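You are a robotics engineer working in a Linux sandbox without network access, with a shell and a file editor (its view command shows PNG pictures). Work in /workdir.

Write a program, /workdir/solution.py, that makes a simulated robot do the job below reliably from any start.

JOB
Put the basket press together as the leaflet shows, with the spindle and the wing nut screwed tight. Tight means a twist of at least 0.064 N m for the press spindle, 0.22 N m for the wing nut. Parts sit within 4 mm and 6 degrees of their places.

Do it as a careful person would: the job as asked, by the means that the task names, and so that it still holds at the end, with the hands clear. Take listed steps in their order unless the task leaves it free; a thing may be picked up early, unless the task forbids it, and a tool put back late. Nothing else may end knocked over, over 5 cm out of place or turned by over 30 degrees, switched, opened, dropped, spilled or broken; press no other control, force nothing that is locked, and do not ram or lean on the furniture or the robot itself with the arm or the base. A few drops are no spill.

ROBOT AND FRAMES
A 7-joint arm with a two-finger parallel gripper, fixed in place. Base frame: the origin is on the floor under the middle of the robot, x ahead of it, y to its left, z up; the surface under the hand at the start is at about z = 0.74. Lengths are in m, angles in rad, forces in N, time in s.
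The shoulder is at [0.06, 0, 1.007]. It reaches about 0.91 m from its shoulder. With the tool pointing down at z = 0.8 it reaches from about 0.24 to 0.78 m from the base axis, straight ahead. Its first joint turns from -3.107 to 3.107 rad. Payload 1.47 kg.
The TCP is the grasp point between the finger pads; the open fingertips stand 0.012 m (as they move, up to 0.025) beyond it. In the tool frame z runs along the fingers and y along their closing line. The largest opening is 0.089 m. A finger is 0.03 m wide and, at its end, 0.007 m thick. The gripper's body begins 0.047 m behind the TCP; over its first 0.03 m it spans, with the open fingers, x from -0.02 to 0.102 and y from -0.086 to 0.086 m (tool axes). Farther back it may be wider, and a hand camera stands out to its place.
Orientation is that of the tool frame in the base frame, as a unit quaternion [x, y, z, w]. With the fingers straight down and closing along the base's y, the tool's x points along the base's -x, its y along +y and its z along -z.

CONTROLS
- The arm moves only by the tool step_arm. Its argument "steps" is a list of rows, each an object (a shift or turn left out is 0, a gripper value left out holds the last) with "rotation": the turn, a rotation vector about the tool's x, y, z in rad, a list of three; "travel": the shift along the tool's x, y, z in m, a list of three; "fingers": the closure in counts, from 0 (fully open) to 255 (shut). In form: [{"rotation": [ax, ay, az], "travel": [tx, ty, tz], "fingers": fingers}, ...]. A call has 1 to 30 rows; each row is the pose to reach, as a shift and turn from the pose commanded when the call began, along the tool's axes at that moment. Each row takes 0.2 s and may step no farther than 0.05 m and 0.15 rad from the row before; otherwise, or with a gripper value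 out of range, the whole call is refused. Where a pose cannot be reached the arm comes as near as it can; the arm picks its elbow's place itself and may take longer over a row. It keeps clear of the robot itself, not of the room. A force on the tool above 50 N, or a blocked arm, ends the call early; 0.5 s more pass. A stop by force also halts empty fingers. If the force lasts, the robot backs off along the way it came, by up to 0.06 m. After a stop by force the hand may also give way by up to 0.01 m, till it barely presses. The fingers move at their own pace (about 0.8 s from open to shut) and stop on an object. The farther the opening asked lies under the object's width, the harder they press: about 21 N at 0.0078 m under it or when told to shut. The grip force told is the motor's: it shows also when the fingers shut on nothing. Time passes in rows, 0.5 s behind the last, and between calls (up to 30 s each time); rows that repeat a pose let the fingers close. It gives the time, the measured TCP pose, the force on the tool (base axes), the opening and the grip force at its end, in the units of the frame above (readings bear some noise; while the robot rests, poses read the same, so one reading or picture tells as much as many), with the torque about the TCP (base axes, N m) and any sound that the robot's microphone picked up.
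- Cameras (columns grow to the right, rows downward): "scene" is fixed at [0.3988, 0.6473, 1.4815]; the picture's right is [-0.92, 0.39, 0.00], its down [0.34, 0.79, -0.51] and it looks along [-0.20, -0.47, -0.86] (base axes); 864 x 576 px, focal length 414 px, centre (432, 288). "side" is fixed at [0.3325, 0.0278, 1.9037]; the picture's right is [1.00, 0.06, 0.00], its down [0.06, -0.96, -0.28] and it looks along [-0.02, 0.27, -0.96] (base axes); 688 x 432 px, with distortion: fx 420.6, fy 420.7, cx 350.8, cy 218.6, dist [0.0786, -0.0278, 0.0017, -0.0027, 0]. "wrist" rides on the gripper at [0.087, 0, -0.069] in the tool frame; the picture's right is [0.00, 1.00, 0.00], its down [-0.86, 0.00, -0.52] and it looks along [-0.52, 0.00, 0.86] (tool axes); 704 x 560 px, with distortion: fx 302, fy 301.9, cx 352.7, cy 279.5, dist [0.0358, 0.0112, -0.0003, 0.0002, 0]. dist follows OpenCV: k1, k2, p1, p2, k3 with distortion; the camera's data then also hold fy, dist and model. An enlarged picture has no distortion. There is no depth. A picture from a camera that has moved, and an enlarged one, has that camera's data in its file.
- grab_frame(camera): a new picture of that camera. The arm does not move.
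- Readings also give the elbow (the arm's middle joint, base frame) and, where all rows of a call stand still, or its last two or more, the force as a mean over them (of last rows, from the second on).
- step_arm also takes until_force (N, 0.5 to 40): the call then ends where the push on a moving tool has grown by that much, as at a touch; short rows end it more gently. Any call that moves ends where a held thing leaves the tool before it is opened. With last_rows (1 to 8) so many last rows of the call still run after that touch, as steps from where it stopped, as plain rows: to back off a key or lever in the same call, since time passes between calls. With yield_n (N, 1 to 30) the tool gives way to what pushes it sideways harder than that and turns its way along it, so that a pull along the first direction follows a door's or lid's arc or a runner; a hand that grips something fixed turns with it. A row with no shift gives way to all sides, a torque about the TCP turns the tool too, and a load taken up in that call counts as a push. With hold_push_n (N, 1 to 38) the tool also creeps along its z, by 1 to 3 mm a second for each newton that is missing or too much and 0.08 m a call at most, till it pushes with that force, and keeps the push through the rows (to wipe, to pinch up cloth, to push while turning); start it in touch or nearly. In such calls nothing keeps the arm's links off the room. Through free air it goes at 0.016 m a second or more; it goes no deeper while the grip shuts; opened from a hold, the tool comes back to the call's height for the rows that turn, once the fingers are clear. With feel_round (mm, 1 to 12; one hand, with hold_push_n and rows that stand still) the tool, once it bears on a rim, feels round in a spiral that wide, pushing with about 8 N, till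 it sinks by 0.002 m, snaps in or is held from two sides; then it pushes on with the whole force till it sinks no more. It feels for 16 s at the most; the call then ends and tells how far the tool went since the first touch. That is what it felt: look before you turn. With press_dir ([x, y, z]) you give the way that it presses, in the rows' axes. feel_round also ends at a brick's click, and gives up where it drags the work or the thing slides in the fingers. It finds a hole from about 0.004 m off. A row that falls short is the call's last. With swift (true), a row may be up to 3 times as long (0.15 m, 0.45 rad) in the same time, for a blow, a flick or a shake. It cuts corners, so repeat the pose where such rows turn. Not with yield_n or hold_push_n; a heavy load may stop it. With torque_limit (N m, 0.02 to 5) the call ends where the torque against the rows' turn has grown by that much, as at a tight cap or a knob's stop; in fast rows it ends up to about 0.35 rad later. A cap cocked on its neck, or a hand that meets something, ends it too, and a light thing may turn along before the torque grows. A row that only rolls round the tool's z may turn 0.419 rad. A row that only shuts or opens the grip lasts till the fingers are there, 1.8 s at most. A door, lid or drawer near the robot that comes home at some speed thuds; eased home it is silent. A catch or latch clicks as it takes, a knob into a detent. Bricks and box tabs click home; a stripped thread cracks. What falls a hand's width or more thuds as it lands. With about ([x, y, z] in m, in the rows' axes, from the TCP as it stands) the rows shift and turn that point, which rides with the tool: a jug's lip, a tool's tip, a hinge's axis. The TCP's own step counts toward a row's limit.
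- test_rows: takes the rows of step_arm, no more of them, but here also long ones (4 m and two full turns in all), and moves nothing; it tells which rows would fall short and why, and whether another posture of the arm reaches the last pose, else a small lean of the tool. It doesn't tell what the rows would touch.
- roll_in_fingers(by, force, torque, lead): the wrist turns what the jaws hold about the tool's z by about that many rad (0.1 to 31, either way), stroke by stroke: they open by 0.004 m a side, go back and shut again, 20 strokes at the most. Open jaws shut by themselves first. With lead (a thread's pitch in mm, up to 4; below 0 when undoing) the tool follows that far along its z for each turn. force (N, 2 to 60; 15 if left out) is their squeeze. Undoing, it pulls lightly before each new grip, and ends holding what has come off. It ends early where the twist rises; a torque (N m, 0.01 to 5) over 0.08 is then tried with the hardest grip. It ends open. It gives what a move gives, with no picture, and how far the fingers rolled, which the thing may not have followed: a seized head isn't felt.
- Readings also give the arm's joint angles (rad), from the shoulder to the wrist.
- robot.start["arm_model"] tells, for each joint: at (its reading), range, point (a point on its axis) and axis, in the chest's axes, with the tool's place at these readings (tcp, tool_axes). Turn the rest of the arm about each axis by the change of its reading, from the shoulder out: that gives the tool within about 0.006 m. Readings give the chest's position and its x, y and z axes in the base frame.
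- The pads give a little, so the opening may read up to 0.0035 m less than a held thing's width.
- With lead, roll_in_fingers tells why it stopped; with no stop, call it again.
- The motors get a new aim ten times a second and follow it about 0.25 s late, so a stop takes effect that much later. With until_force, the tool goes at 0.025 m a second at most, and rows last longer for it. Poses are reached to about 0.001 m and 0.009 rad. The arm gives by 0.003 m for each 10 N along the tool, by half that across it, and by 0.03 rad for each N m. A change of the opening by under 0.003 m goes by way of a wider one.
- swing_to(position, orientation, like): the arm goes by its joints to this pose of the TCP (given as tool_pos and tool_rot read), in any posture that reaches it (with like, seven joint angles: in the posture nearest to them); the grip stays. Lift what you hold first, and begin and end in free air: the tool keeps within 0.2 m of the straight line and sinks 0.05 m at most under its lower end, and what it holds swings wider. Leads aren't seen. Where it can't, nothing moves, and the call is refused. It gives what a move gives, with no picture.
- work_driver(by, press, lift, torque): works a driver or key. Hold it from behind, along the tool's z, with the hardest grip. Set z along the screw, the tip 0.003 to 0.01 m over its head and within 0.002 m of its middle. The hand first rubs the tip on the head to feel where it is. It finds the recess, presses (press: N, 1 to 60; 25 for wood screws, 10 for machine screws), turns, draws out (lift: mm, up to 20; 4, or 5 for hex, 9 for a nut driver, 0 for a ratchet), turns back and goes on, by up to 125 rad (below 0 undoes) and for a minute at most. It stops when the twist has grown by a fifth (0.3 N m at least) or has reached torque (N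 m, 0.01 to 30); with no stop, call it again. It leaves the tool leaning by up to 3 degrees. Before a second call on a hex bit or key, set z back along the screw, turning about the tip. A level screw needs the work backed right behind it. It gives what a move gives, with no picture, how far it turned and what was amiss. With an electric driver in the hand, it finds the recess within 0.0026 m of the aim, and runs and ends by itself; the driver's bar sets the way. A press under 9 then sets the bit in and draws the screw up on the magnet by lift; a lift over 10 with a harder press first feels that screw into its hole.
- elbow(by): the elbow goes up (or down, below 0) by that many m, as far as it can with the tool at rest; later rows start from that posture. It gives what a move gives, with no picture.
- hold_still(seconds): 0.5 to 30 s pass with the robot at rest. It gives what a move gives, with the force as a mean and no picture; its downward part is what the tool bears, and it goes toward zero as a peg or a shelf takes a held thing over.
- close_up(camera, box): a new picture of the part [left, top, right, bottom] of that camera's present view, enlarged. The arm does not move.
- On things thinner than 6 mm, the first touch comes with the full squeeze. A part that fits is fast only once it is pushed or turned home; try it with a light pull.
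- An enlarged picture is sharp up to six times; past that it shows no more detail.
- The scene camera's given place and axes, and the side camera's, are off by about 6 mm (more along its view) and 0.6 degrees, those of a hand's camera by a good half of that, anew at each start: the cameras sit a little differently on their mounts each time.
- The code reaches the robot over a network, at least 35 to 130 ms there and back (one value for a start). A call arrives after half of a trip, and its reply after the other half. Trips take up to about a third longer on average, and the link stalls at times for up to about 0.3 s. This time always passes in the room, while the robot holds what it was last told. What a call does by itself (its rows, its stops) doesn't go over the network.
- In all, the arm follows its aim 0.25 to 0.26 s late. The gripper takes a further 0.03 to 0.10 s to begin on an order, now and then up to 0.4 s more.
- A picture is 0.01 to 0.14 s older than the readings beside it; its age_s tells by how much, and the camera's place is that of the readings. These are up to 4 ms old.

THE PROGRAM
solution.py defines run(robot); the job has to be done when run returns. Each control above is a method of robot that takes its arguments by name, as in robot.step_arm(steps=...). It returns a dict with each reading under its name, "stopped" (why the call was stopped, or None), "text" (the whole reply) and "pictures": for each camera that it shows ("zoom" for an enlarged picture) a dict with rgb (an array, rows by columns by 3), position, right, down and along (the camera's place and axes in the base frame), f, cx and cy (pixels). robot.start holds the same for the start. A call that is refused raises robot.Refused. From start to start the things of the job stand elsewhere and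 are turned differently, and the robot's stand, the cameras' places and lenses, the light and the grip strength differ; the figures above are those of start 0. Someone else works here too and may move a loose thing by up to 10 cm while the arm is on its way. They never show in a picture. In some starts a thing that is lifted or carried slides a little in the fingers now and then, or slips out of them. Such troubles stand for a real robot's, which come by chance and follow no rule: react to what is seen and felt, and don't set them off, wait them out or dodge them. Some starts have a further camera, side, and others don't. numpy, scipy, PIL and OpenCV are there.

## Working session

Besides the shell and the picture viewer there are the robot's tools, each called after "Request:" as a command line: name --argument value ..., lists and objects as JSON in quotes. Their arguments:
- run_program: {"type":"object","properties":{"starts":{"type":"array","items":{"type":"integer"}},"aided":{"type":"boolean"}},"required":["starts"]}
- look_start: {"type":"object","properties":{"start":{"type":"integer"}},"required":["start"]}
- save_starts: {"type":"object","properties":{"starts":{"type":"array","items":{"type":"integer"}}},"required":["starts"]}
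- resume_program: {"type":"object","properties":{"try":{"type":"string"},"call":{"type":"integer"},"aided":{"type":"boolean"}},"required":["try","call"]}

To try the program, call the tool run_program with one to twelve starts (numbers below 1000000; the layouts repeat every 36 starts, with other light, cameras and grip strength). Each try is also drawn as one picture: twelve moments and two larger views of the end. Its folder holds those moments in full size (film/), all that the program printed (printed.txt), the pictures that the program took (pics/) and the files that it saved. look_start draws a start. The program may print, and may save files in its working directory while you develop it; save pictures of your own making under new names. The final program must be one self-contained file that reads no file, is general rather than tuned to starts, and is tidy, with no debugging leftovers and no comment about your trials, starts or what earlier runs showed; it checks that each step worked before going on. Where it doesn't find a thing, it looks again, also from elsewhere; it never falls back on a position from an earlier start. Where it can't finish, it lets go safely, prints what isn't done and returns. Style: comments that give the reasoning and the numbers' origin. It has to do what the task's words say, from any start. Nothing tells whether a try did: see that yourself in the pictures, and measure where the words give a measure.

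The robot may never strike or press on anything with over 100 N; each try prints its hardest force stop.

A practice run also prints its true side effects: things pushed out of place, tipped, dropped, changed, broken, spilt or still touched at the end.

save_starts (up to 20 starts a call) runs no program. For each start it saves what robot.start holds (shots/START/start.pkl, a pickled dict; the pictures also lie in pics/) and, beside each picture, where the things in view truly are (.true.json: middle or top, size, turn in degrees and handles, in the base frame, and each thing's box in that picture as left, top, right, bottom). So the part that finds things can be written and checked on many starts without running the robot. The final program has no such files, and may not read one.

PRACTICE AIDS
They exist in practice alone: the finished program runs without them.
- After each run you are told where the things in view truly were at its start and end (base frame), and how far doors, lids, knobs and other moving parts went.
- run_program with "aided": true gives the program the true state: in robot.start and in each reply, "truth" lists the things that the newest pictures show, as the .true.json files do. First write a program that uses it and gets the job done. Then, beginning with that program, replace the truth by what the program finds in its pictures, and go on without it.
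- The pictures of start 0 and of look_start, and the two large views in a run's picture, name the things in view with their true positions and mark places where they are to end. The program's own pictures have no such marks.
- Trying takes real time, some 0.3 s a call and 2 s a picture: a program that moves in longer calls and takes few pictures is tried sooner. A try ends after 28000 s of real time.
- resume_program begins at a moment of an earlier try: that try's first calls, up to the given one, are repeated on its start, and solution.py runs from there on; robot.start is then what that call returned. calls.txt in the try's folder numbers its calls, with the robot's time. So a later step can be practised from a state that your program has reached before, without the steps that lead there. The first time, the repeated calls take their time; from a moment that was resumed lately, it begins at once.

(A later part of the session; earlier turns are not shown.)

```bash
cd /workdir && cat dev/src/00*.py dev/src/10*.py dev/src/20*.py 2>/dev/null; ls dev dev/src
```

```text
import collections
import contextlib
import copy
import functools
import itertools

import cv2
import numpy as np
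from scipy.ndimage import distance_transform_edt, gaussian_filter1d, map_coordinates
from scipy.optimize import least_squares
from scipy.spatial.transform import Rotation

PI = np.pi
UP = np.array([0.0, 0.0, 1.0])


# ---------------------------------------------------------------------------
# Poses (4 x 4 matrices) and solids
# ---------------------------------------------------------------------------

def turn(axis, angle):
    """Rotation matrix about the x (0), y (1) or z (2) axis."""
    return Rotation.from_rotvec(np.eye(3)[axis] * angle).as_matrix()


def pose(p=(0, 0, 0), R=np.eye(3)):
    T = np.eye(4)
    T[:3, :3], T[:3, 3] = R, p
    return T


def upright(p, yaw=0.0):
    return pose(p, turn(2, yaw))


def spin(angle):
    return upright((0, 0, 0), angle)


def shifted(T, by):
    return pose(T[:3, 3] + by, T[:3, :3])


def at_height(T, z):
    return shifted(T, (z - T[2, 3]) * UP)


def inverse(T):
    return pose(-T[:3, :3].T @ T[:3, 3], T[:3, :3].T)


def apply(T, points):
    return np.asarray(points) @ T[:3, :3].T + T[:3, 3]


def rotvec(R):
    return Rotation.from_matrix(R[:3, :3]).as_rotvec()


def yaw_of(T):
    return np.arctan2(T[1, 0] - T[0, 1], T[0, 0] + T[1, 1])


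def lean_of(T):
    return np.arccos(np.clip(T[2, 2], -1, 1))


def wrap(angle, period=2 * PI):
    return (angle + period / 2) % period - period / 2


def level(angle):
    """Level unit vector with this heading."""
    return np.array([np.cos(angle), np.sin(angle), 0.0])


def length(v):
    return np.linalg.norm(v, axis=-1)


def apart(A, B):
    """Level distance between two poses."""
    return length(A[:2, 3] - B[:2, 3])


def close(A, B, shift, angle):
    """Whether two poses differ by less than this shift and this angle."""
    return length(A[:3, 3] - B[:3, 3]) < shift and length(rotvec(inverse(A) @ B)) < angle


def ramp(x, low, high):
    return np.clip((x - low) / (high - low), 0, 1)


CUBE = np.array(list(itertools.product((-1, 1), repeat=3)))
DRUM = np.array([level(k * PI / 8) + z * UP for k in range(16) for z in (-1, 1)])


class Solids:
    """A set of boxes and tubes, for clearances and for what hides what.

    Each has a pose, three half sizes and, for a tube, the radius of the middle of its wall (below 0
    for a box); the first half size of a tube is half its wall. skin holds points on the surfaces.
    """

    def __init__(self, poses=(), halves=(), radii=(), skin=()):
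        self.poses, self.halves = np.reshape(poses, (-1, 4, 4)), np.reshape(halves, (-1, 3))
        self.radii, self.skin = np.reshape(radii, -1), np.reshape(skin, (-1, 3))

    def __add__(self, other):
        return joined([self, other])

    def at(self, T):
        return Solids(T @ self.poses, self.halves, self.radii, apply(T, self.skin))

    def near(self, points, within):
        """Those solids that may come within this distance of the points."""
        centres = self.poses[:, :3, 3]
        sizes = self.halves + np.maximum(self.radii, 0)[:, None] * [1, 1, 0]
        reach = np.einsum('nij,nj->ni', abs(self.poses[:, :3, :3]), sizes) + within
        keep = ((centres + reach > points.min(0)) & (centres - reach < points.max(0))).all(1)
        return Solids(self.poses[keep], self.halves[keep], self.radii[keep])

    def distance(self, points):
        """Distance of each point from the nearest solid, below 0 inside one."""
        local = self.poses[:, :3, :3].transpose(0, 2, 1) @ (points.T - self.poses[:, :3, 3:])
        tubes = self.radii >= 0
        local[tubes, 0] = np.sqrt(local[tubes, 0] ** 2 + local[tubes, 1] ** 2) - self.radii[tubes, None]
        local[tubes, 1] = 0
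        out = abs(local) - self.halves[..., None]
        return (np.sqrt((np.maximum(out, 0) ** 2).sum(1)) + np.minimum(out.max(1), 0)).min(0, initial=1)

    def gap(self, other, most=0.03):
        """The least distance from another set, or most if it is more."""
        for one, points in ((self, other.skin), (other, self.skin)):
            if len(one.skin):
                points = points[((points > one.skin.min(0) - most) & (points < one.skin.max(0) + most)).all(1)]
                if len(points):
                    most = min(most, one.near(points, most).distance(points).min())
        return most

    def hide(self, points, eye):
        """Which of the points can't be seen from eye: each ray is walked in steps that skip no solid."""
        solids = self.near(np.vstack([points, eye]), 0)
        ways = length(eye - points)
        rays = (eye - points) / ways[:, None]
        gone = np.full(len(points), 0.002)
        hidden = np.zeros(len(points), bool)
        for _ in range(40):
            live = ~hidden & (gone < ways)
            gap = solids.distance(points[live] + gone[live, None] * rays[live])
            hidden[live] = gap < -0.0002
            gone[live] += np.maximum(gap, 0.0015)
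        return hidden

    def corners(self):
        """For each solid, the points that span its hull."""
        for T, half, radius in zip(self.poses, self.halves, self.radii):
            yield apply(T, CUBE * half if radius < 0 else DRUM * [radius + half[0], radius + half[0], half[2]])


def joined(sets):
    sets = [Solids(), *sets]
    return Solids(*(np.concatenate([getattr(one, name) for one in sets])
                    for name in ('poses', 'halves', 'radii', 'skin')))


def spaced(low, high, pitch=0.012):
    return np.linspace(low, high, int(np.ceil((high - low) / pitch)) + 1)


def spans(ranges):
    """Rows of a lower and an upper bound; a single number stands for minus and plus that."""
    return np.array([(-one, one) if np.isscalar(one) else sorted(one) for one in ranges])


def box(xs, ys, zs):
    bounds = spans([xs, ys, zs])
    grid = np.array(list(itertools.product(*(spaced(*pair) for pair in bounds))))
    return Solids(pose(bounds.mean(1)), np.ptp(bounds, axis=1) / 2, -1, grid[(grid[..., None] == bounds).any((1, 2))])


def tube(radius, bottom, top, bore=0.0):
    wall = (radius - bore) / 2 if bore else radius
    skin = [r * level(angle) + z * UP for r in spaced(bore, radius) for z in spaced(bottom, top)
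            if r == radius or z in (bottom, top) for angle in np.linspace(0, 2 * PI, int(r * 600) + 6)]
    return Solids(pose((bottom + top) / 2 * UP), (wall, wall, (top - bottom) / 2), radius - wall, skin)


# ---------------------------------------------------------------------------
# The kit. Sizes were measured in enlarged pictures; each part's origin is the middle of its
# underside, with z up as the leaflet shows it.
# ---------------------------------------------------------------------------

TABLE = 0.74                       # as the task gives it; the calibration corrects what is seen of it
FLOOR = 0.045                      # of the pan, above the table
SOCKET_RING, SOCKET_TOP = 0.062, 0.067
STAVE_SHOULDER, STAVE_TOP = 0.094, 0.110
RACK_FLOOR, RACK_TOP = 0.006, 0.028
RACK_HOLES = [(0.046 * (i - 2.5), y) for i in range(6) for y in (-0.032, 0.032)]
STAND_FLOOR, STAND_TOP = 0.004, 0.040
SPINDLE_LENGTH, TAPER = 0.196, 0.007
BORE = 0.0088                      # radius of the holes that go over the spindle, under their chamfers
ROUNDED = 0.0007                   # by so much a rounded corner shifts the edge that one sees
PITCH = 0.003                      # of the spindle's thread
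SPINDLE_LOOSE, SPINDLE_HOME = 0.0403, 0.0293       # the height of its foot in the pan, set in and screwed down
NUT_LOOSE = 0.2103                 # the height of the wing nut where the thread begins


def circle(radius, z, ridge=False):
    """Samples of an edge: a row for each, with its place, its direction and whether it is a bright line."""
    angles = np.linspace(0, 2 * PI, int(np.clip(radius * 1500, 20, 100)), endpoint=False)
    c, s, one = np.cos(angles), np.sin(angles), np.ones_like(angles)
    return np.c_[radius * c, radius * s, z * one, -s, c, 0 * one, ridge * one]


def line(*corners, pitch=0.004, ridge=False):
    """Samples of the straight edges from corner to corner."""
    rows = []
    for a, b in zip(np.array(corners[:-1], float), np.array(corners[1:], float)):
        count = max(2, int(length(b - a) / pitch))
        for share in np.arange(1, count + 1) / (count + 1):
            rows.append(np.r_[a + share * (b - a), (b - a) / length(b - a), ridge])
    return np.array(rows)


def frame(x, y, z, **how):
    return line((-x, -y, z), (x, -y, z), (x, y, z), (-x, y, z), (-x, -y, z), **how)


def posts(x, y, bottom, top, **how):
    return np.vstack([line((i, j, bottom), (i, j, top), **how) for i in (-x, x) for j in (-y, y)])


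def moved(edges, T):
    return np.c_[apply(T, edges[:, :3]), edges[:, 3:6] @ T[:3, :3].T, edges[:, 6]]


def both_ways(edges):
    return np.vstack([edges, moved(edges, spin(PI))])


class Shape:
    """A part's solids and edges, and how to spot it: by its colour at the height of its main face.

    flanks are round walls (radius and height of the lower rim, then of the upper), whose outline depends
    on the view; period is the turn after which the part looks the same (0: it is round).
    """

    def __init__(self, solids, edges, colour, face, flanks=(), period=0.0):
        self.solids, self.edges = solids, np.vstack(edges)
        self.colour, self.face, self.flanks, self.period = colour, face, flanks, period
        self.radius, self.height = length(solids.skin[:, :2]).max(), solids.skin[:, 2].max()
        self.outline = Solids(solids.poses, solids.halves + UP, solids.radii)      # as it is seen from above, at z = 0
        self.standing, self.rest = self, np.eye(4)

    def edges_from(self, eye):
        edges = [self.edges]
        for lower, bottom, upper, top in self.flanks:
            at_eye = lower + (upper - lower) * (eye[2] - bottom) / (top - bottom)
            if abs(at_eye) < length(eye[:2]):
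                for angle in np.arctan2(eye[1], eye[0]) + np.arccos(at_eye / length(eye[:2])) * np.array([1, -1]):
                    edges.append(line(lower * level(angle) + bottom * UP, upper * level(angle) + top * UP,
                                      pitch=0.004 if lower == upper else 0.001))
        return np.vstack(edges)


class Fallen(Shape):
    """A long part that lies along x with its foot ahead, turned by roll about its length.

    rest is the frame of the standing part in this one.
    """

    def __init__(self, standing, roll, width, height, colour):
        rest = pose((standing.height / 2, 0, height / 2), turn(1, -PI / 2) @ turn(2, roll))
        super().__init__(standing.solids.at(rest), [moved(standing.edges, rest)], colour, height, period=PI)
        self.outline = self.solids.at(pose(-height / 2 * UP))
        self.standing, self.rest, self.width = standing, rest, width

    def edges_from(self, eye):
        return moved(self.standing.edges_from(apply(inverse(self.rest), eye)), self.rest)


def socket_pose(k):
    """Of a stave in socket k, in the pan's frame, whose x points along the spout."""
    return spin(k * PI / 6) @ upright((SOCKET_RING, 0, FLOOR), PI / 2)


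def ring_shape(radius, height, colour):
    return Shape(tube(radius, 0, height),
                 [circle(radius, height - ROUNDED), circle(radius, ROUNDED), circle(BORE, height - 0.0018)],
                 colour, height, [(radius, 0, radius, height)])


PAN = Shape(
    tube(0.098, 0, FLOOR - 0.002) + tube(0.1, 0.04, 0.059, bore=0.0958) + box((0.1, 0.124), 0.012, (0, 0.056))
    + tube(0.0708, 0.04, SOCKET_TOP - 0.001, bore=0.0535)
    + joined(box((0.085, 0.106), 0.012, (0, 0.02)).at(spin(foot)) for foot in (PI / 3, PI, -PI / 3)),
    [circle(0.1, 0.059), circle(0.0958, 0.059), circle(0.0083, FLOOR - 0.001)]
    + [moved(frame(0.0132, 0.0082, SOCKET_TOP - FLOOR, pitch=0.006, ridge=True), socket_pose(k)) for k in range(12)],
    'red', 0.055, period=2 * PI)
DISC = Shape(
    tube(0.0505, 0, 0.003) + tube(0.014, 0, 0.024),
    [circle(0.0505, 0), circle(0.0505, 0.003), circle(0.014, 0.024 - ROUNDED), circle(BORE, 0.022)],
    'bright', 0.003, [(0.014, 0.003, 0.014, 0.024)])
FOLLOWER = Shape(
    tube(0.054, 0, 0.016) + tube(0.021, 0, 0.074),
    [circle(0.054, 0.016), circle(0.054, ROUNDED), circle(0.021, 0.074 - ROUNDED), circle(BORE, 0.072)],
    'wood', 0.016, [(0.021, 0.016, 0.021, 0.074)])
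BLOCK = ring_shape(0.026, 0.022, 'brown')
WASHER = ring_shape(0.0188, 0.012, 'yellow')
HOOP = Shape(
    tube(0.069, 0, 0.015, bore=0.066) + box((0.069, 0.098), 0.007, (0.002, 0.013))
    + box((-0.098, -0.069), 0.007, (0.002, 0.013)),
    [circle(radius, z) for radius in (0.066, 0.069) for z in (0, 0.015)]
    + [both_ways(line((0.07, -0.007, z), (0.098, -0.007, z), (0.098, 0.007, z), (0.07, 0.007, z), pitch=0.003))
       for z in (0.002, 0.013)],
    'dark', 0.008, period=PI)
WING = [(0.015, 0.024), (0.032, 0.04), (0.044, 0.04), (0.044, 0.028)]       # a wing's back, from the hub outward
NUT = Shape(
    tube(0.015, 0, 0.026) + box(0.03, 0.004, (0.008, 0.024)) + box((0.032, 0.044), 0.004, (0.026, 0.04))
    + box((-0.044, -0.032), 0.004, (0.026, 0.04)),
    [circle(0.015, 0.026 - ROUNDED), circle(0.0084, 0.026), circle(0.015, ROUNDED)]
    + [both_ways(line(*[(x, y, z) for x, z in WING], pitch=0.003)) for y in (-0.004, 0.004)]
    + [both_ways(line((0.044, -0.004, 0.04), (0.044, 0.004, 0.04), pitch=0.002))],
    'red', 0.028, [(0.015, 0, 0.015, 0.026)], period=PI)
STAVE = Shape(      # the foot is chamfered for 3 mm, the tenon for its last 6 mm
    box(0.011, 0.006, (0.003, STAVE_SHOULDER)) + box(0.011, 0.0025, (STAVE_SHOULDER, 0.104))
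    + box(0.009, 0.001, (0, STAVE_TOP)),
    [posts(0.011, 0.006, 0.003, STAVE_SHOULDER, pitch=0.006), frame(0.011, 0.006, 0.003, pitch=0.002),
     frame(0.011, 0.006, STAVE_SHOULDER, pitch=0.003), frame(0.009, 0.001, STAVE_TOP, pitch=0.004)]
    + [line((0.011 * i, 0.0025 * j, STAVE_SHOULDER), (0.011 * i, 0.0025 * j, 0.104), (0.009 * i, 0.001 * j, STAVE_TOP),
            pitch=0.002) for i in (-1, 1) for j in (-1, 1)],
    'brown', STAVE_SHOULDER, period=PI)
RACK = Shape(
    box(0.143, 0.055, (0, RACK_TOP)),
    [frame(0.143, 0.055, z, pitch=0.008) for z in (0, RACK_TOP)]
    + [moved(frame(0.012, 0.007, RACK_TOP, pitch=0.006), pose((*hole, 0))) for hole in RACK_HOLES],
    'wood', RACK_TOP, period=PI)
STAND = Shape(
    box(0.04, 0.04, (0, STAND_TOP)),
    [frame(0.04, 0.04, 0), frame(0.04, 0.04, STAND_TOP), posts(0.04, 0.04, 0, STAND_TOP)],
    'wood', STAND_TOP, period=PI / 2)
SPINDLE = Shape(    # both ends are tapered
    tube(0.0079, TAPER, SPINDLE_LENGTH - TAPER) + tube(0.0045, 0, SPINDLE_LENGTH),
    [circle(0.0049, SPINDLE_LENGTH), circle(0.0049, 0), circle(0.0079, TAPER)], 'bright', SPINDLE_LENGTH,
    [(0.0079, TAPER, 0.0079, SPINDLE_LENGTH - TAPER), (0.0079, SPINDLE_LENGTH - TAPER, 0.0049, SPINDLE_LENGTH)])
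FALLEN = [Fallen(STAVE, PI / 2, 0.022, 0.012, 'brown'), Fallen(STAVE, 0, 0.012, 0.022, 'brown'),
          Fallen(SPINDLE, 0, 0.016, 0.016, 'rough')]


# ---------------------------------------------------------------------------
# The hand and the arm
# ---------------------------------------------------------------------------

SHOULDER = np.array([0.06, 0.0, 1.007])
OPEN = 0.089
FLIP = np.diag([1.0, -1.0, -1.0])
# The wrist camera in the tool frame, as the task gives it: its axes are right, down and along.
MOUNT = pose((0.0867, 0, -0.0693), np.array([[0, 1, 0], [-0.8556, 0, -0.5176], [-0.5176, 0, 0.8556]]).T)
PICTURE, FOCUS = (704, 560), 302
# From arm_model: the wrist's centre lies so far behind the TCP and so far aside; the two links' lengths.
WRIST_BACK, WRIST_ASIDE, UPPER_ARM, FOREARM = 0.247, 0.076, 0.298, 0.351


def fingertip(width):
    """How far the fingertips stand beyond the TCP: they ride on links of 55 mm (12 mm open, 25 mm shut)."""
    return np.sqrt(0.055 ** 2 - (0.0355 - (OPEN - width) / 2) ** 2) - 0.030


# A finger from its tip on back, in stretches: half its breadth, its thickness, and where the stretch begins and ends.
PADS = ((0.015, 0.007, 0, 0.02), (0.015, 0.013, 0.02, 0.038))
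LINKS = ((0.018, 0.034, 0.038, 0.07),)                     # with room to spare
LINKS_AS_SEEN = ((0.015, 0.013, 0.038, 0.048), (0.014, 0.018, 0.048, 0.054), (0.014, 0.026, 0.054, 0.06),
                 (0.014, 0.042, 0.06, 0.075))


@functools.lru_cache(None)
def finger_solids(width, links=LINKS):
    """Both fingers in the tool frame."""
    tip = fingertip(width)
    return joined(box(half, (side * width / 2, side * (width / 2 + thick)), (tip - front, tip - back))
                  for side in (-1, 1) for half, thick, front, back in PADS + links)


PALM_AS_SEEN = box((-0.02, 0.021), 0.06, (-0.044, -0.09))
# The palm, the camera with its bracket, the gripper's body with the housing on its back, and the wrist.
HAND = (box((-0.02, 0.04), 0.06, (-0.047, -0.09)) + box((0.04, 0.108), 0.05, (-0.047, -0.105))
        + box((-0.065, 0.045), 0.055, (-0.09, -0.15)) + tube(0.05, -0.29, -0.15))


def hand_pose(p, yaw, tilt=0.0):
    """Fingers down, the camera on the side that yaw points to; a tilt swings the fingertips that way."""
    return pose(p, turn(2, yaw) @ FLIP @ turn(1, tilt))


def polar(p):
    """Distance and heading of a point from the arm's first axis."""
    return length(p[:2] - SHOULDER[:2]), np.arctan2(p[1] - SHOULDER[1], p[0] - SHOULDER[0])


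def cartesian(distance, heading, z):
    return SHOULDER * [1, 1, 0] + distance * level(heading) + z * UP


def wrist_of(T):
    behind = T[:3, 3] - WRIST_BACK * T[:3, 2]
    out = behind - SHOULDER
    out -= (out @ T[:3, 2]) * T[:3, 2]
    return behind - WRIST_ASIDE * out / length(out)


def slack(T):
    """How much farther the arm could stretch at this pose."""
    return UPPER_ARM + FOREARM - length(wrist_of(T) - SHOULDER)


def forearm_line(T):
    """Points along the forearm, with the elbow up."""
    wrist = wrist_of(T)
    span = min(length(wrist - SHOULDER), UPPER_ARM + FOREARM - 1e-6)
    along = (wrist - SHOULDER) / length(wrist - SHOULDER)
    across = UP - along[2] * along
    ahead = (span ** 2 + UPPER_ARM ** 2 - FOREARM ** 2) / (2 * span)
    elbow = SHOULDER + ahead * along + np.sqrt(max(0, UPPER_ARM ** 2 - ahead ** 2)) * across / length(across)
    return np.linspace(wrist, elbow, 12)


def roll_of(T):
    """How far the hand is turned against the arm, anticlockwise from above; 0 with the camera outward."""
    return wrap(yaw_of(T[:3, :3] @ FLIP) - polar(T[:3, 3])[1])


def to_joint_like(T):
    """A pose as distance, heading, height, roll and lean: straight lines in these suit the arm."""
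    (distance, heading), roll = polar(T[:3, 3]), roll_of(T)
    return np.r_[distance, heading, T[2, 3], roll, rotvec(turn(2, -heading - roll) @ T[:3, :3] @ FLIP)]


def from_joint_like(c):
    return pose(cartesian(*c[:3]), turn(2, c[1] + c[3]) @ Rotation.from_rotvec(c[4:]).as_matrix() @ FLIP)
dev:
a.jpg
b.jpg
base0.py
build.py
c.jpg
cal23.pkl
d.jpg
d1.py
devtail.py
e.jpg
e1.py
e2.py
e3.py
e4.py
e5.py
ed.py
fit0.py
h.py
held.pkl
held_res.pkl
io0.py
kin0.py
last.sh
leaf.png
lib.py
m_pan.py
m_rest.py
m_scene0.jpg
m_scene1.jpg
m_scene2.jpg
m_scene3.jpg
m_side0.jpg
m_side1.jpg
m_side2.jpg
m_side3.jpg
m_st.py
mont.py
pics.py
seated.pkl
show.py
slides.py
src
src_v1
src_v2
src_v3
src_v4
stats.py
t1.py
t10.py
t11.py
t12.py
t13.py
t14.py
t15.py
t16.py
t17.py
t18.py
t19.py
t2.py
t20.py
t21.py
t22.py
t23.py
t24.py
t25.py
t26.py
t27.py
t28.py
t29.py
t3.py
t4.py
t5.py
t6.py
t7.py
t8.py
t9.py
top23.jpg
top29.jpg
truth.py
x1.py
x2.py
x3.py

dev/src:
10_geometry.py
20_parts.py
30_vision.py
40_bench.py
50_arm.py
60_plan.py
70_job.py
80_press.py
```

```bash
cd /workdir && cat dev/src/30*.py dev/src/40*.py
```

```text
# ---------------------------------------------------------------------------
# Seeing: colours say roughly where a part is, its edges say exactly
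# ---------------------------------------------------------------------------

FAINT = 0.012      # the weakest edge that counts, in log brightness a pixel: some three times the grain


class View:
    """A picture of the wrist camera. error (shift, turn) is how the camera really sits on its mount."""

    def __init__(self, picture, width, error):
        axes = np.array([picture['right'], picture['down'], picture['along']]).T
        self.told = pose(picture['position'], Rotation.from_matrix(axes).as_matrix())
        self.tool = self.told @ inverse(MOUNT)
        self.f = picture['f']
        self.centre = np.array([picture['cx'], picture['cy']]) - 0.5
        self.size = np.array(picture['rgb'].shape[1::-1])
        self.hand = (finger_solids(round(width, 3), LINKS_AS_SEEN) + PALM_AS_SEEN).at(self.tool)
        # Logarithms make the light's strength and cast mere offsets; the 10 calms the grain in dark places.
        self.rgb = cv2.GaussianBlur(picture['rgb'].astype('f4'), (0, 0), 0.8) + 10
        red, green, blue = np.log(self.rgb).transpose(2, 0, 1)
        self.image = np.dstack([(red + green + blue) / 3, red - green, green - blue])
        self.slopes, self.colours = {}, None
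        self.correct(error)

    def correct(self, error):
        self.camera = self.told @ pose(error[:3], Rotation.from_rotvec(error[3:]).as_matrix())
        self.eye = self.camera[:3, 3]

    def pixels(self, points):
        local = (points - self.eye) @ self.camera[:3, :3]
        return local[..., :2] / np.maximum(local[..., 2:], 1e-3) * self.f + self.centre

    def shows(self, pixels):
        return ((pixels > 3) & (pixels < self.size - 4)).all(-1)

    def scale(self, point):
        """Pixels to the metre at this point."""
        return self.f / max(0.03, (point - self.eye) @ self.camera[:3, 2])

    def normals(self, edges):
        along = self.pixels(edges[..., :3] + 1e-4 * edges[..., 3:6]) - self.pixels(edges[..., :3])
        return along[..., ::-1] * [-1, 1] / (length(along)[..., None] + 1e-12)

    def slope(self, octave):
        """The structure tensor (xx, xy, yy) of the picture, blurred by 2 ** octave pixels."""
        if octave not in self.slopes:
            image = cv2.GaussianBlur(self.image, (0, 0), 2.0 ** octave)
            down, right = np.gradient(image * 2.0 ** octave, axis=(0, 1))
            tensor = np.dstack([(right * right).sum(2), (right * down).sum(2), (down * down).sum(2)])
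            self.slopes[octave] = cv2.GaussianBlur(tensor, (0, 0), 0.7 * 2.0 ** octave)
        return self.slopes[octave]

    def mask(self, solids, grown):
        """The pixels that these solids cover, and so many more all round."""
        mask = np.zeros(self.size[::-1], 'u1')
        for corners in solids.corners():
            if ((corners - self.eye) @ self.camera[:3, 2]).min() > 0:
                cv2.fillConvexPoly(mask, cv2.convexHull(np.clip(self.pixels(corners), -1e4, 1e4).astype('i4')), 1)
        return cv2.dilate(mask, np.ones((2 * grown + 1,) * 2)) > 0


def sample(image, pixels):
    """The image at these pixels (an array with one or two leading axes), 0 outside."""
    grid = np.atleast_3d(pixels.astype('f4').T).T if pixels.ndim < 3 else pixels.astype('f4')
    values = cv2.remap(image, np.ascontiguousarray(grid), None, cv2.INTER_LINEAR)
    return values.reshape(pixels.shape[:-1] + image.shape[2:])


def seen_edges(shape, T, view, others):
    """The part's edges (in its own frame) that the view shows when it stands at T."""
    edges = shape.edges_from(apply(inverse(T), view.eye))
    edges = edges[view.shows(view.pixels(apply(T, edges[:, :3])))]
    if not len(edges):
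        return edges
    return edges[~(shape.solids.at(T) + others + view.hand).hide(apply(T, edges[:, :3]), view.eye)]


def edges_in(views, shape, T, others):
    """Pairs of a view and the edges that it shows, for the views that show any."""
    seen = [(view, seen_edges(shape, T, view, others)) for view in views]
    return [(view, edges) for view, edges in seen if len(edges)]


def find_edges(view, edges, within):
    """For each edge sample, the offset (pixels, along its normal) and strength of the picture's edge there."""
    pixels, normals = view.pixels(edges[:, :3]), view.normals(edges)
    steps = np.arange(-within - 3, within + 3.01, 0.5)
    across = pixels[:, None] + steps[:, None] * normals[:, None]
    along = normals[:, None, ::-1] * [-1, 1]
    # Plain values here: on logarithms a blurred edge would seem shifted to its dark side.
    profile = sum(sample(view.rgb, across + k * along) for k in (-1.5, 0, 1.5))
    profile /= profile.mean(1, keepdims=True) + 1e-6
    light = profile.mean(2)
    strength = length(np.gradient(np.dstack([light, 1.5 * np.diff(profile)]), 0.5, axis=1))
    ridge = gaussian_filter1d(light, 1.5, axis=1) - gaussian_filter1d(light, 4, axis=1)
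    strength = np.where(edges[:, 6:] > 0, np.maximum(ridge, 0), strength)
    left, middle, right = strength[:, :-2], strength[:, 1:-1], strength[:, 2:]
    steps = steps[1:-1]
    peaks = (middle >= left) & (middle >= right) & (abs(steps) <= within)
    best = (np.sqrt(middle) * peaks * np.exp(-0.5 * (steps / within) ** 2)).argmax(1)[:, None]
    a, b, c, peak = (np.take_along_axis(x, best, 1)[:, 0] for x in (left, middle, right, peaks))
    offset = steps[best[:, 0]] + 0.5 * np.clip(0.5 * (a - c) / (a - 2 * b + c - 1e-9), -1, 1)
    return pixels + offset[:, None] * normals, normals, b * peak * view.shows(pixels)


def nudged(T, step, frame):
    """T shifted and turned by step: six numbers, along and about the axes of frame."""
    return frame @ pose(step[:3], Rotation.from_rotvec(step[3:6]).as_matrix()) @ inverse(frame) @ T


def agreement(view, edges, shifts, octave):
    """For each shift and edge sample, how well the picture has an edge of that direction there (-1 to 1).

    It saturates, so a faint edge counts nearly as a strong one, and grain or clutter gives 0 on average.
    """
    xx, xy, yy = sample(view.slope(octave), view.pixels(edges[None, :, :3] + shifts[:, None])).transpose(2, 0, 1)
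    x, y = view.normals(edges).T
    return (2 * (x * x * xx + 2 * x * y * xy + y * y * yy) - xx - yy) / (xx + yy + (2 * FAINT) ** 2)


def search(shape, T, views, others, ranges, frame=None, step=0.002):
    """Try all poses on a grid within six ranges of T; the one whose edges lie best on the pictures'."""
    frame = pose(T[:3, 3]) if frame is None else frame
    extent = apply(inverse(frame) @ T, shape.edges[:, :3])
    levers = [1, 1, 1] + [length(np.cross(axis, extent)).max() for axis in np.eye(3)]
    grids = [np.linspace(low, high, 2 * int(np.ceil((high - low) / 2 * lever / step)) + 1)
             for (low, high), lever in zip(spans(ranges), levers)]
    shifts = np.array(list(itertools.product(*grids[:3]))) @ frame[:3, :3].T
    seen = [(view, edges[::1 + len(edges) // 400]) for view, edges in edges_in(views, shape, T, others)]
    best, best_score = T, 0
    for turns in itertools.product(*grids[3:]):
        turned, score = nudged(T, np.r_[0, 0, 0, turns], frame), np.zeros(len(shifts))
        for view, edges in seen:
            octave = int(np.clip(np.round(np.log2(0.6 * step * view.scale(T[:3, 3]))), 0, 3))
            score += agreement(view, moved(edges, turned), shifts, octave).sum(1)
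        if score.max() > best_score:
            best, best_score = shifted(turned, shifts[score.argmax()]), score.max()
    return best


def support_of(seen, T):
    """How well the pictures bear out the edges seen of a part at T: 0 for none, 1 for all of them."""
    scores = [agreement(view, moved(edges, T), np.zeros((1, 3)), int(view.scale(T[:3, 3]) > 2500))[0]
              for view, edges in seen]
    return sum(score.sum() for score in scores) / max(25, sum(map(len, scores)))


def refine(shape, T, views, others, free, frame=None, within=0.003, error=None):
    """Fit the part's edges to the pictures. free says how far each of the pose's six numbers may well be off.

    Returns the pose and its support. With error (changed in place), the camera's seat on its mount is fitted too.
    """
    frame = pose(T[:3, 3]) if frame is None else frame
    spreads = np.r_[free, [0.005] * 3 + [0.01] * 3] if error is not None else np.array(free, float)
    used = np.flatnonzero(spreads)
    total = np.zeros(len(spreads))

    def misses(step, found):
        if error is not None:
            for view in views:
                view.correct(error + step[6:])
        moved_to = nudged(T, step, frame)
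        return np.concatenate([((view.pixels(apply(moved_to, edges[:, :3])) - pixels) * normals).sum(1)
                               for (view, edges), (pixels, normals, _) in zip(seen, found)])

    for share in (1, 0.7, 0.5, 0.35, 0.25, 0.2, 0.2):
        if share in (1, 0.5):
            seen = edges_in(views, shape, T, others)
        if not seen:
            return T, 0.0
        widths = [max(1.5, share * within * view.scale(T[:3, 3])) for view, _ in seen]
        found = [find_edges(view, moved(edges, T), width) for (view, edges), width in zip(seen, widths)]
        strong = np.concatenate([strength > FAINT for _, _, strength in found])
        width = np.concatenate([np.full(len(edges), w) for (_, edges), w in zip(seen, widths)])
        miss = misses(0 * total, found)
        slopes = np.array([(misses(1e-6 * np.eye(len(total))[i], found) - miss) / 1e-6 for i in used]).T
        prior = np.diag(4 / spreads[used] ** 2)      # neighbouring samples err alike, so each counts for less
        step = np.zeros(len(total))
        for _ in range(5):
            weights = strong / (1 + ((miss + slopes @ step[used]) / (0.35 * width)) ** 2)
            step[used] = -np.linalg.solve(slopes.T @ (slopes * weights[:, None]) + prior,
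                                          slopes.T @ (weights * miss) + prior @ total[used])
        T, total = nudged(T, step, frame), total + step
        if error is not None:
            error += step[6:]
    return T, support_of(seen, T)


def likeliest(fits, gain):
    """Of these fits, the likeliest first, a later one is believed only if its support is better by gain."""
    return fits[np.argmax([support - k * gain for k, (_, support) in enumerate(fits)])]


def colours_of(view, table):
    """How much each pixel looks like each of the kit's colours, from its tint against the table's.

    In log(R/G), log(G/B) from the table's: red paint (0.5 and up, 0.1), brass (0.2, 0.5 and up), oak
    (0.35, 0.4), pale wood (0.19, 0.2), floor and leaflet (0.12, 0.12 at most), steel (0, 0).
    """
    if view.colours is None:
        light, a, b = (view.image - np.r_[0, table].astype('f4')).transpose(2, 0, 1)
        hand = view.mask(view.hand, 4)
        tint = np.maximum(abs(a), abs(b))
        grey = ((tint < 0.04) & ~hand).astype('f4')
        grey *= abs(light - np.median(light[grey > 0] if grey.any() else light)) < 0.3
        span = (view.size // 8 | 1).tolist()
        lighter = light - cv2.blur(light * grey, span) / (cv2.blur(grey, span) + 1e-6)
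        red, yellow = ramp(a - b, 0.18, 0.3), ramp(b - a, 0.14, 0.26)
        warm = np.minimum(a, b) * (1 - red) * (1 - yellow)
        # A thread's shading runs both along and across it; a seam's or an edge's only across.
        xx, xy, yy = cv2.GaussianBlur(view.slope(0), (0, 0), 1.5).transpose(2, 0, 1)
        crossed = np.sqrt(np.maximum(xx + yy - np.hypot(xx - yy, 2 * xy), 0) / 2)
        view.colours = dict(
            seen=~hand, red=red, yellow=yellow, wood=ramp(warm, 0.115, 0.15), brown=ramp(warm, 0.21, 0.27),
            bright=ramp(lighter, 0.06, 0.16) * ramp(-tint, -0.13, -0.09),
            dark=ramp(-lighter, 0.1, 0.4) * ramp(-tint, -0.13, -0.09),
            rough=ramp(crossed, 0.4 * FAINT, 0.9 * FAINT) * ramp(-tint, -0.13, -0.09),
            bare=ramp(-tint, -0.06, -0.04) * (abs(lighter) < 0.25))
        view.colours = {name: (values * ~hand).astype('f4') for name, values in view.colours.items()}
    return view.colours


CELL = 0.003       # of the maps of the table
MAP_X, MAP_Y = np.arange(-0.3, 1.15, CELL), np.arange(-1.0, 1.1, CELL)     # all that the arm could reach in front


def map_of(views, table, colour, z, hiding):
    """The mean of a colour over the views, on the level plane at z, where the hiding solids don't cover it."""
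    points = np.dstack(np.meshgrid(MAP_X, MAP_Y, [z], indexing='ij')).reshape(len(MAP_X), len(MAP_Y), 3)
    total, count = 0, 0
    for view in views:
        colours = colours_of(view, table)
        seen = colours['seen'] * ~view.mask(hiding, 3)
        values = sample(np.dstack([colours[colour] * seen, seen]), view.pixels(points))
        total, count = total + values[..., 0], count + values[..., 1]
    return total / np.maximum(count, 0.5)


def candidates(shape, views, table, hiding, likely, count=4):
    """Poses at which the part's colour fills its outline and stops there: (score, pose), the best first.

    likely weighs the map's cells.
    """
    colour = map_of(views, table, shape.colour, TABLE + shape.face, hiding)
    steps = np.arange(-int(shape.radius / CELL) - 8, int(shape.radius / CELL) + 9) * CELL
    cells = np.array(list(itertools.product(steps, steps, [0])))
    yaws = np.arange(0, shape.period, max(0.1, 0.008 / shape.radius)) if 0 < shape.period <= PI else [0.0]
    scores = []
    for yaw in yaws:
        gap = shape.outline.at(spin(yaw)).distance(cells).reshape(len(steps), -1)
        inside, around = gap < 0.001, (gap > 0.007) & (gap < 0.02)
        scores.append(cv2.filter2D(colour, -1, inside / inside.sum() - around / around.sum()))
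    score, turned = np.max(scores, 0) * likely, np.argmax(scores, 0)
    found = []
    while len(found) < count and score.max() > 0.2:
        i, j = np.unravel_index(score.argmax(), score.shape)
        found.append((score[i, j], upright((MAP_X[i], MAP_Y[j], TABLE), yaws[turned[i, j]])))
        score[np.hypot(MAP_X[:, None] - MAP_X[i], MAP_Y - MAP_Y[j]) < min(shape.radius + 0.01, 0.07)] = 0
    return found


# ---------------------------------------------------------------------------
# What stands where
# ---------------------------------------------------------------------------

class Thing:
    """A part, the rack or the stand.

    seat is its pose in its base (a thing, the arm, or None for the table), depth how far it sticks in there.
    """

    def __init__(self, name, shape):
        self.name, self.shape = name, shape
        self.put(None)

    @property
    def known(self):
        return self.seat is not None and (not isinstance(self.base, Thing) or self.base.known)

    @property
    def pose(self):
        return self.seat if self.base is None else self.base.pose @ self.seat

    def put(self, seat, base=None, depth=0.0):
        self.seat, self.base, self.depth = seat, base, depth


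SURE = 0.5         # support above which a part is there: parts give 0.6 to 0.9, clutter up to about 0.45
SEATED_PLAY = [0.0015, 0.0015, 0.003, 0.03, 0.03, 0.03]        # how far a part in its seat may well be off
VOXEL = 5 * CELL


def by_shoulder(shape, T, views):
    """A fallen stave looks alike from both ends but for its shoulder: turn T to where that shows."""
    edges = shape.edges
    marks = edges[(edges[:, 2] > shape.height - 0.001) & (abs(edges[:, 0] + 0.044) < 0.0055)]
    shifts = np.outer(np.linspace(-0.002, 0.002, 9), T[:3, 0])
    ends = [T, T @ spin(PI)]
    scores = [sum(agreement(view, moved(marks, end), shifts, 0).sum(1) for view in views).max() for end in ends]
    log('ends', len(marks), len(views), *scores)  #dev
    return ends[np.argmax(scores)]


class Bench:
    """All that is known of the table: the kit, and the room that other things take up."""

    def __init__(self):
        self.pan, self.rack, self.stand = Thing('pan', PAN), Thing('rack', RACK), Thing('stand', STAND)
        self.disc, self.hoop = Thing('drain disc', DISC), Thing('hoop', HOOP)
        self.follower, self.spindle = Thing('follower', FOLLOWER), Thing('spindle', SPINDLE)
        self.washer, self.nut = Thing('washer', WASHER), Thing('wing nut', NUT)
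        self.blocks = [Thing('block', BLOCK) for _ in range(2)]
        self.staves = [Thing('stave', STAVE) for _ in RACK_HOLES]
        for stave, hole in zip(self.staves, RACK_HOLES):
            stave.put(pose((*hole, RACK_FLOOR)), self.rack, RACK_TOP - RACK_FLOOR)
        self.spindle.put(pose(STAND_FLOOR * UP), self.stand, STAND_TOP - STAND_FLOOR)
        # Large things first: once they are found, their colour can't be taken for a smaller one's.
        self.things = [self.pan, self.rack, self.follower, self.stand, self.hoop, self.disc, self.nut, self.washer,
                       *self.blocks, self.spindle, *self.staves]
        self.tint = self.table = self.room = None

    def within(self, thing):
        return [other for other in self.things if other.base is thing]

    def solids(self, *but):
        return joined(thing.shape.solids.at(thing.pose) for thing in self.things
                      if thing.known and thing not in but and thing.base not in but)

    def whole(self, thing):
        """The shape of a thing with all that it holds."""
        shape = copy.copy(thing.shape)
        for part in self.within(thing):
            shape.solids = shape.solids + part.shape.solids.at(part.seat)
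            shape.edges = np.vstack([shape.edges, moved(part.shape.edges, part.seat)])
            shape.flanks = [*shape.flanks, *(flank + part.seat[2, 3] * np.array([0, 1, 0, 1])
                                             for flank in part.shape.flanks)]
        return shape

    def fit(self, thing, T, views, within, rise=0.0):
        """The best pose near T of a thing that stands on the table, and its support."""
        shape, others = self.whole(thing), self.solids(thing)
        seen = edges_in(views, shape, T, others)
        views = [view for view, _ in sorted(seen, key=lambda pair: -len(pair[1]) * pair[0].scale(T[:3, 3]))[:3]]
        turns = shape.period / 2 if thing is self.nut else min(within / shape.radius, shape.period / 2)
        T = search(shape, T, views, others, [within, within, 0, 0, 0, turns])
        if rise:
            T = search(shape, T, views, others, [0.006, 0.006, rise, 0, 0, 0])
        free = [0.004, 0.004, rise, 0, 0, turns]
        if shape.standing is STAVE and thing.shape in FALLEN:
            T = by_shoulder(shape, refine(shape, T, views, others, free)[0], views)
        return refine(shape, T, views, others, free)

    def fit_held(self, thing, view, hold):
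        """The pose of a held part that reaches so far into the fingers, and its support.

        Between the pads it can slide down and swing about the closing line; the nut can also turn on its hub.
        A slide toward the camera would hardly show, so none is looked for.
        """
        T, shape, others = view.tool @ thing.seat, thing.shape, self.solids(thing)
        jaws = upright(view.tool[:3, 3], np.arctan2(view.tool[1, 1], view.tool[0, 1]) - PI / 2)
        if thing is self.nut:
            T = search(shape, T, [view], others, [0, 0, 0, 0, 0, 0.6], T)
        slid = search(shape, T, [view], others, [0, 0, (-hold, 0.008), 0, 0, 0], jaws, 0.001)
        swung = search(shape, T, [view], others, [0, 0, (-hold, 0.008), 0, 0.3, 0], jaws)
        swung = search(shape, swung, [view], others, [0, 0, 0.004, 0, 0.04, 0], jaws, 0.001)
        return likeliest([refine(shape, start, [view], others, [0.001, 0.001, 0.003, 0.01, 0.05, 0.01], jaws, 0.002)
                          for start in (T, slid, swung)], 0.03)

    def fit_seated(self, thing, views, turns=0.0):
        """The pose of a part that was set into its seat, and its support. It may have stuck higher up, or askew."""
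        T, shape, others = thing.pose, thing.shape, self.solids(thing)
        T = search(shape, T, views, others, [0, 0, 0, 0, 0, turns])
        stuck = search(shape, T, views, others, [0, 0, (0.004, np.clip(thing.depth, 0.02, 0.06)), 0, 0, 0], step=0.001)
        askew = search(shape, T, views, others, [0, 0, (0.002, 0.02), 0.14, 0.14, 0])
        return likeliest([refine(shape, start, views, others, SEATED_PLAY) for start in (T, stuck, askew)], 0.06)

    def by_spout(self, T, views):
        """The pan looks the same every 30 degrees but for its spout: turn T to where that shows red."""
        spout = list(itertools.product((0.112, 0.118), (-0.008, 0, 0.008), [0.052]))
        return max((T @ spin(k * PI / 6) for k in range(12)), key=lambda T: sum(
            sample(colours_of(view, self.tint)['red'], view.pixels(apply(T, spout))).sum() for view in views))

    def best_match(self, thing, views):
        """The likeliest pose of a thing all over these views and its support; None and 0 if nothing will do."""
        others, best, most = self.solids(thing), (None, 0), 0
        enough = 1.4 * SURE if thing.shape is SPINDLE else SURE        # two long lines are found all too easily
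        # Once the table has been mapped, what seems to lie off it counts for less.
        likely = 1 if self.table is None else cv2.resize(0.5 + 0.5 * (self.table > 0), (len(MAP_Y), len(MAP_X)))
        for score, T in candidates(thing.shape, views, self.tint, others, likely):
            T, support = self.fit(thing, T, views, 0.01)
            if thing is self.pan:
                T = search(PAN, T, views, others, [0.002, 0.002, 0, 0, 0, PI / 12])
                T, support = self.fit(thing, self.by_spout(T, views), views, 0.004)
            log('cand', round(thing.shape.height, 3), score, support, T[:2, 3], yaw_of(T)) if thing.shape.standing in (STAVE, SPINDLE) and support > 0.3 else None  #dev
            if support > enough and support + score > most and others.gap(thing.shape.solids.at(T)) > -0.004:
                best, most = (T, support), support + score
        return best

    def spot(self, thing, views):
        """Look for a thing on the table, standing or fallen. Sets its shape and pose and tells whether it was found."""
        before, standing, matches = thing.shape, thing.shape.standing, {}
        for shape in [standing, *(fallen for fallen in FALLEN if fallen.standing is standing)]:
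            thing.shape = shape
            matches[shape] = self.best_match(thing, views)
        shape = max(matches, key=lambda shape: matches[shape][1])
        T, support = matches[shape]
        thing.shape = shape if support else before
        if support:
            thing.put(T)
        return support > 0

    def calibrate(self, views):
        """How the camera sits on its mount: so that views from all sides agree on the pan."""
        first, marks = self.pan.pose, PAN.edges[::12, :3]
        fits = [(view, *self.fit(self.pan, first, [view], 0.02, rise=0.016)) for view in views]
        fits = [(view, view.pixels(apply(T, marks))) for view, T, support in fits if support > SURE]
        if len(fits) < 4:
            return None

        def placed(x):
            return first @ upright((x[6], x[7], 0), x[8])

        def misses(x):
            for view in views:
                view.correct(x[:6])
            return np.concatenate([view.pixels(apply(placed(x), marks)) - pixels for view, pixels in fits]).ravel()

        x = least_squares(misses, np.zeros(9), x_scale=0.01, loss='soft_l1').x
        error = x[:6].copy()
        T, support = refine(PAN, placed(x), [view for view, _ in fits], Solids(), [0.003, 0.003, 0, 0, 0, 0.03],
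                            error=error)
        for view in views:
            view.correct(error)
        self.pan.put(self.by_spout(T, views))
        return error if support > SURE else None

    def take_tint(self, views):
        """The table's tint, from all round the pan."""
        around = apply(self.pan.pose, np.vstack([circle(radius, 0)[:, :3] for radius in (0.14, 0.16, 0.18)]))
        pixels = [(view, view.pixels(around)) for view in views]
        self.tint = np.median(np.vstack([sample(view.image, u)[view.shows(u), 1:] for view, u in pixels]), 0)
        for view in views:
            view.colours = None

    def map_room(self, views):
        """Whatever stands on the table and is no part of the kit: the room through which no view sees either."""
        kit = self.solids()
        heights = TABLE + np.arange(0.005, 0.45, VOXEL)
        voxels = np.stack(np.meshgrid(MAP_X[::5], MAP_Y[::5], heights, indexing='ij'), -1)
        free, seen = False, False
        for view in views:
            colours = colours_of(view, self.tint)
            table = cv2.medianBlur((colours['bare'] > 0.5).astype('u1'), 9)      # drops seams and grain
            clear = np.maximum(table, view.mask(kit, int(0.012 * view.scale(self.pan.pose[:3, 3]))) * colours['seen'])
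            pixels = view.pixels(voxels.reshape(len(voxels), -1, 3))
            free = free | (sample(clear.astype('f4'), pixels) > 0.5).reshape(voxels.shape[:3])
            seen = seen | (sample(colours['seen'], view.pixels(voxels[:, :, 0])) > 0.5)
        bare = map_of(views, self.tint, 'bare', TABLE, kit)[::5, ::5] > 0.5
        _, labels = cv2.connectedComponents(cv2.morphologyEx(bare.astype('u1'), cv2.MORPH_OPEN, np.ones((3, 3))))
        cells = np.argwhere(labels == np.bincount(labels[labels > 0]).argmax())
        top = np.zeros(bare.shape, 'u1')
        cv2.fillConvexPoly(top, cv2.boxPoints(cv2.minAreaRect(cells[:, ::-1].astype('f4'))).round().astype('i4'), 1)
        # The outermost 4 cm are left out, lest the floor beyond the edge be taken for a thing on the table.
        taken = np.logical_and.accumulate(~free, 2) & (seen & (distance_transform_edt(top) * VOXEL > 0.04))[..., None]
        self.room = (distance_transform_edt(~taken) - 0.5) * VOXEL
        self.table = distance_transform_edt(top * free[..., 0]) * VOXEL

    def room_at(self, points):
        """How far these points are from things that are no part of the kit."""
        return map_coordinates(self.room, ((points - [MAP_X[0], MAP_Y[0], TABLE + 0.005]) / VOXEL).T,
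                               order=1, mode='nearest')
```

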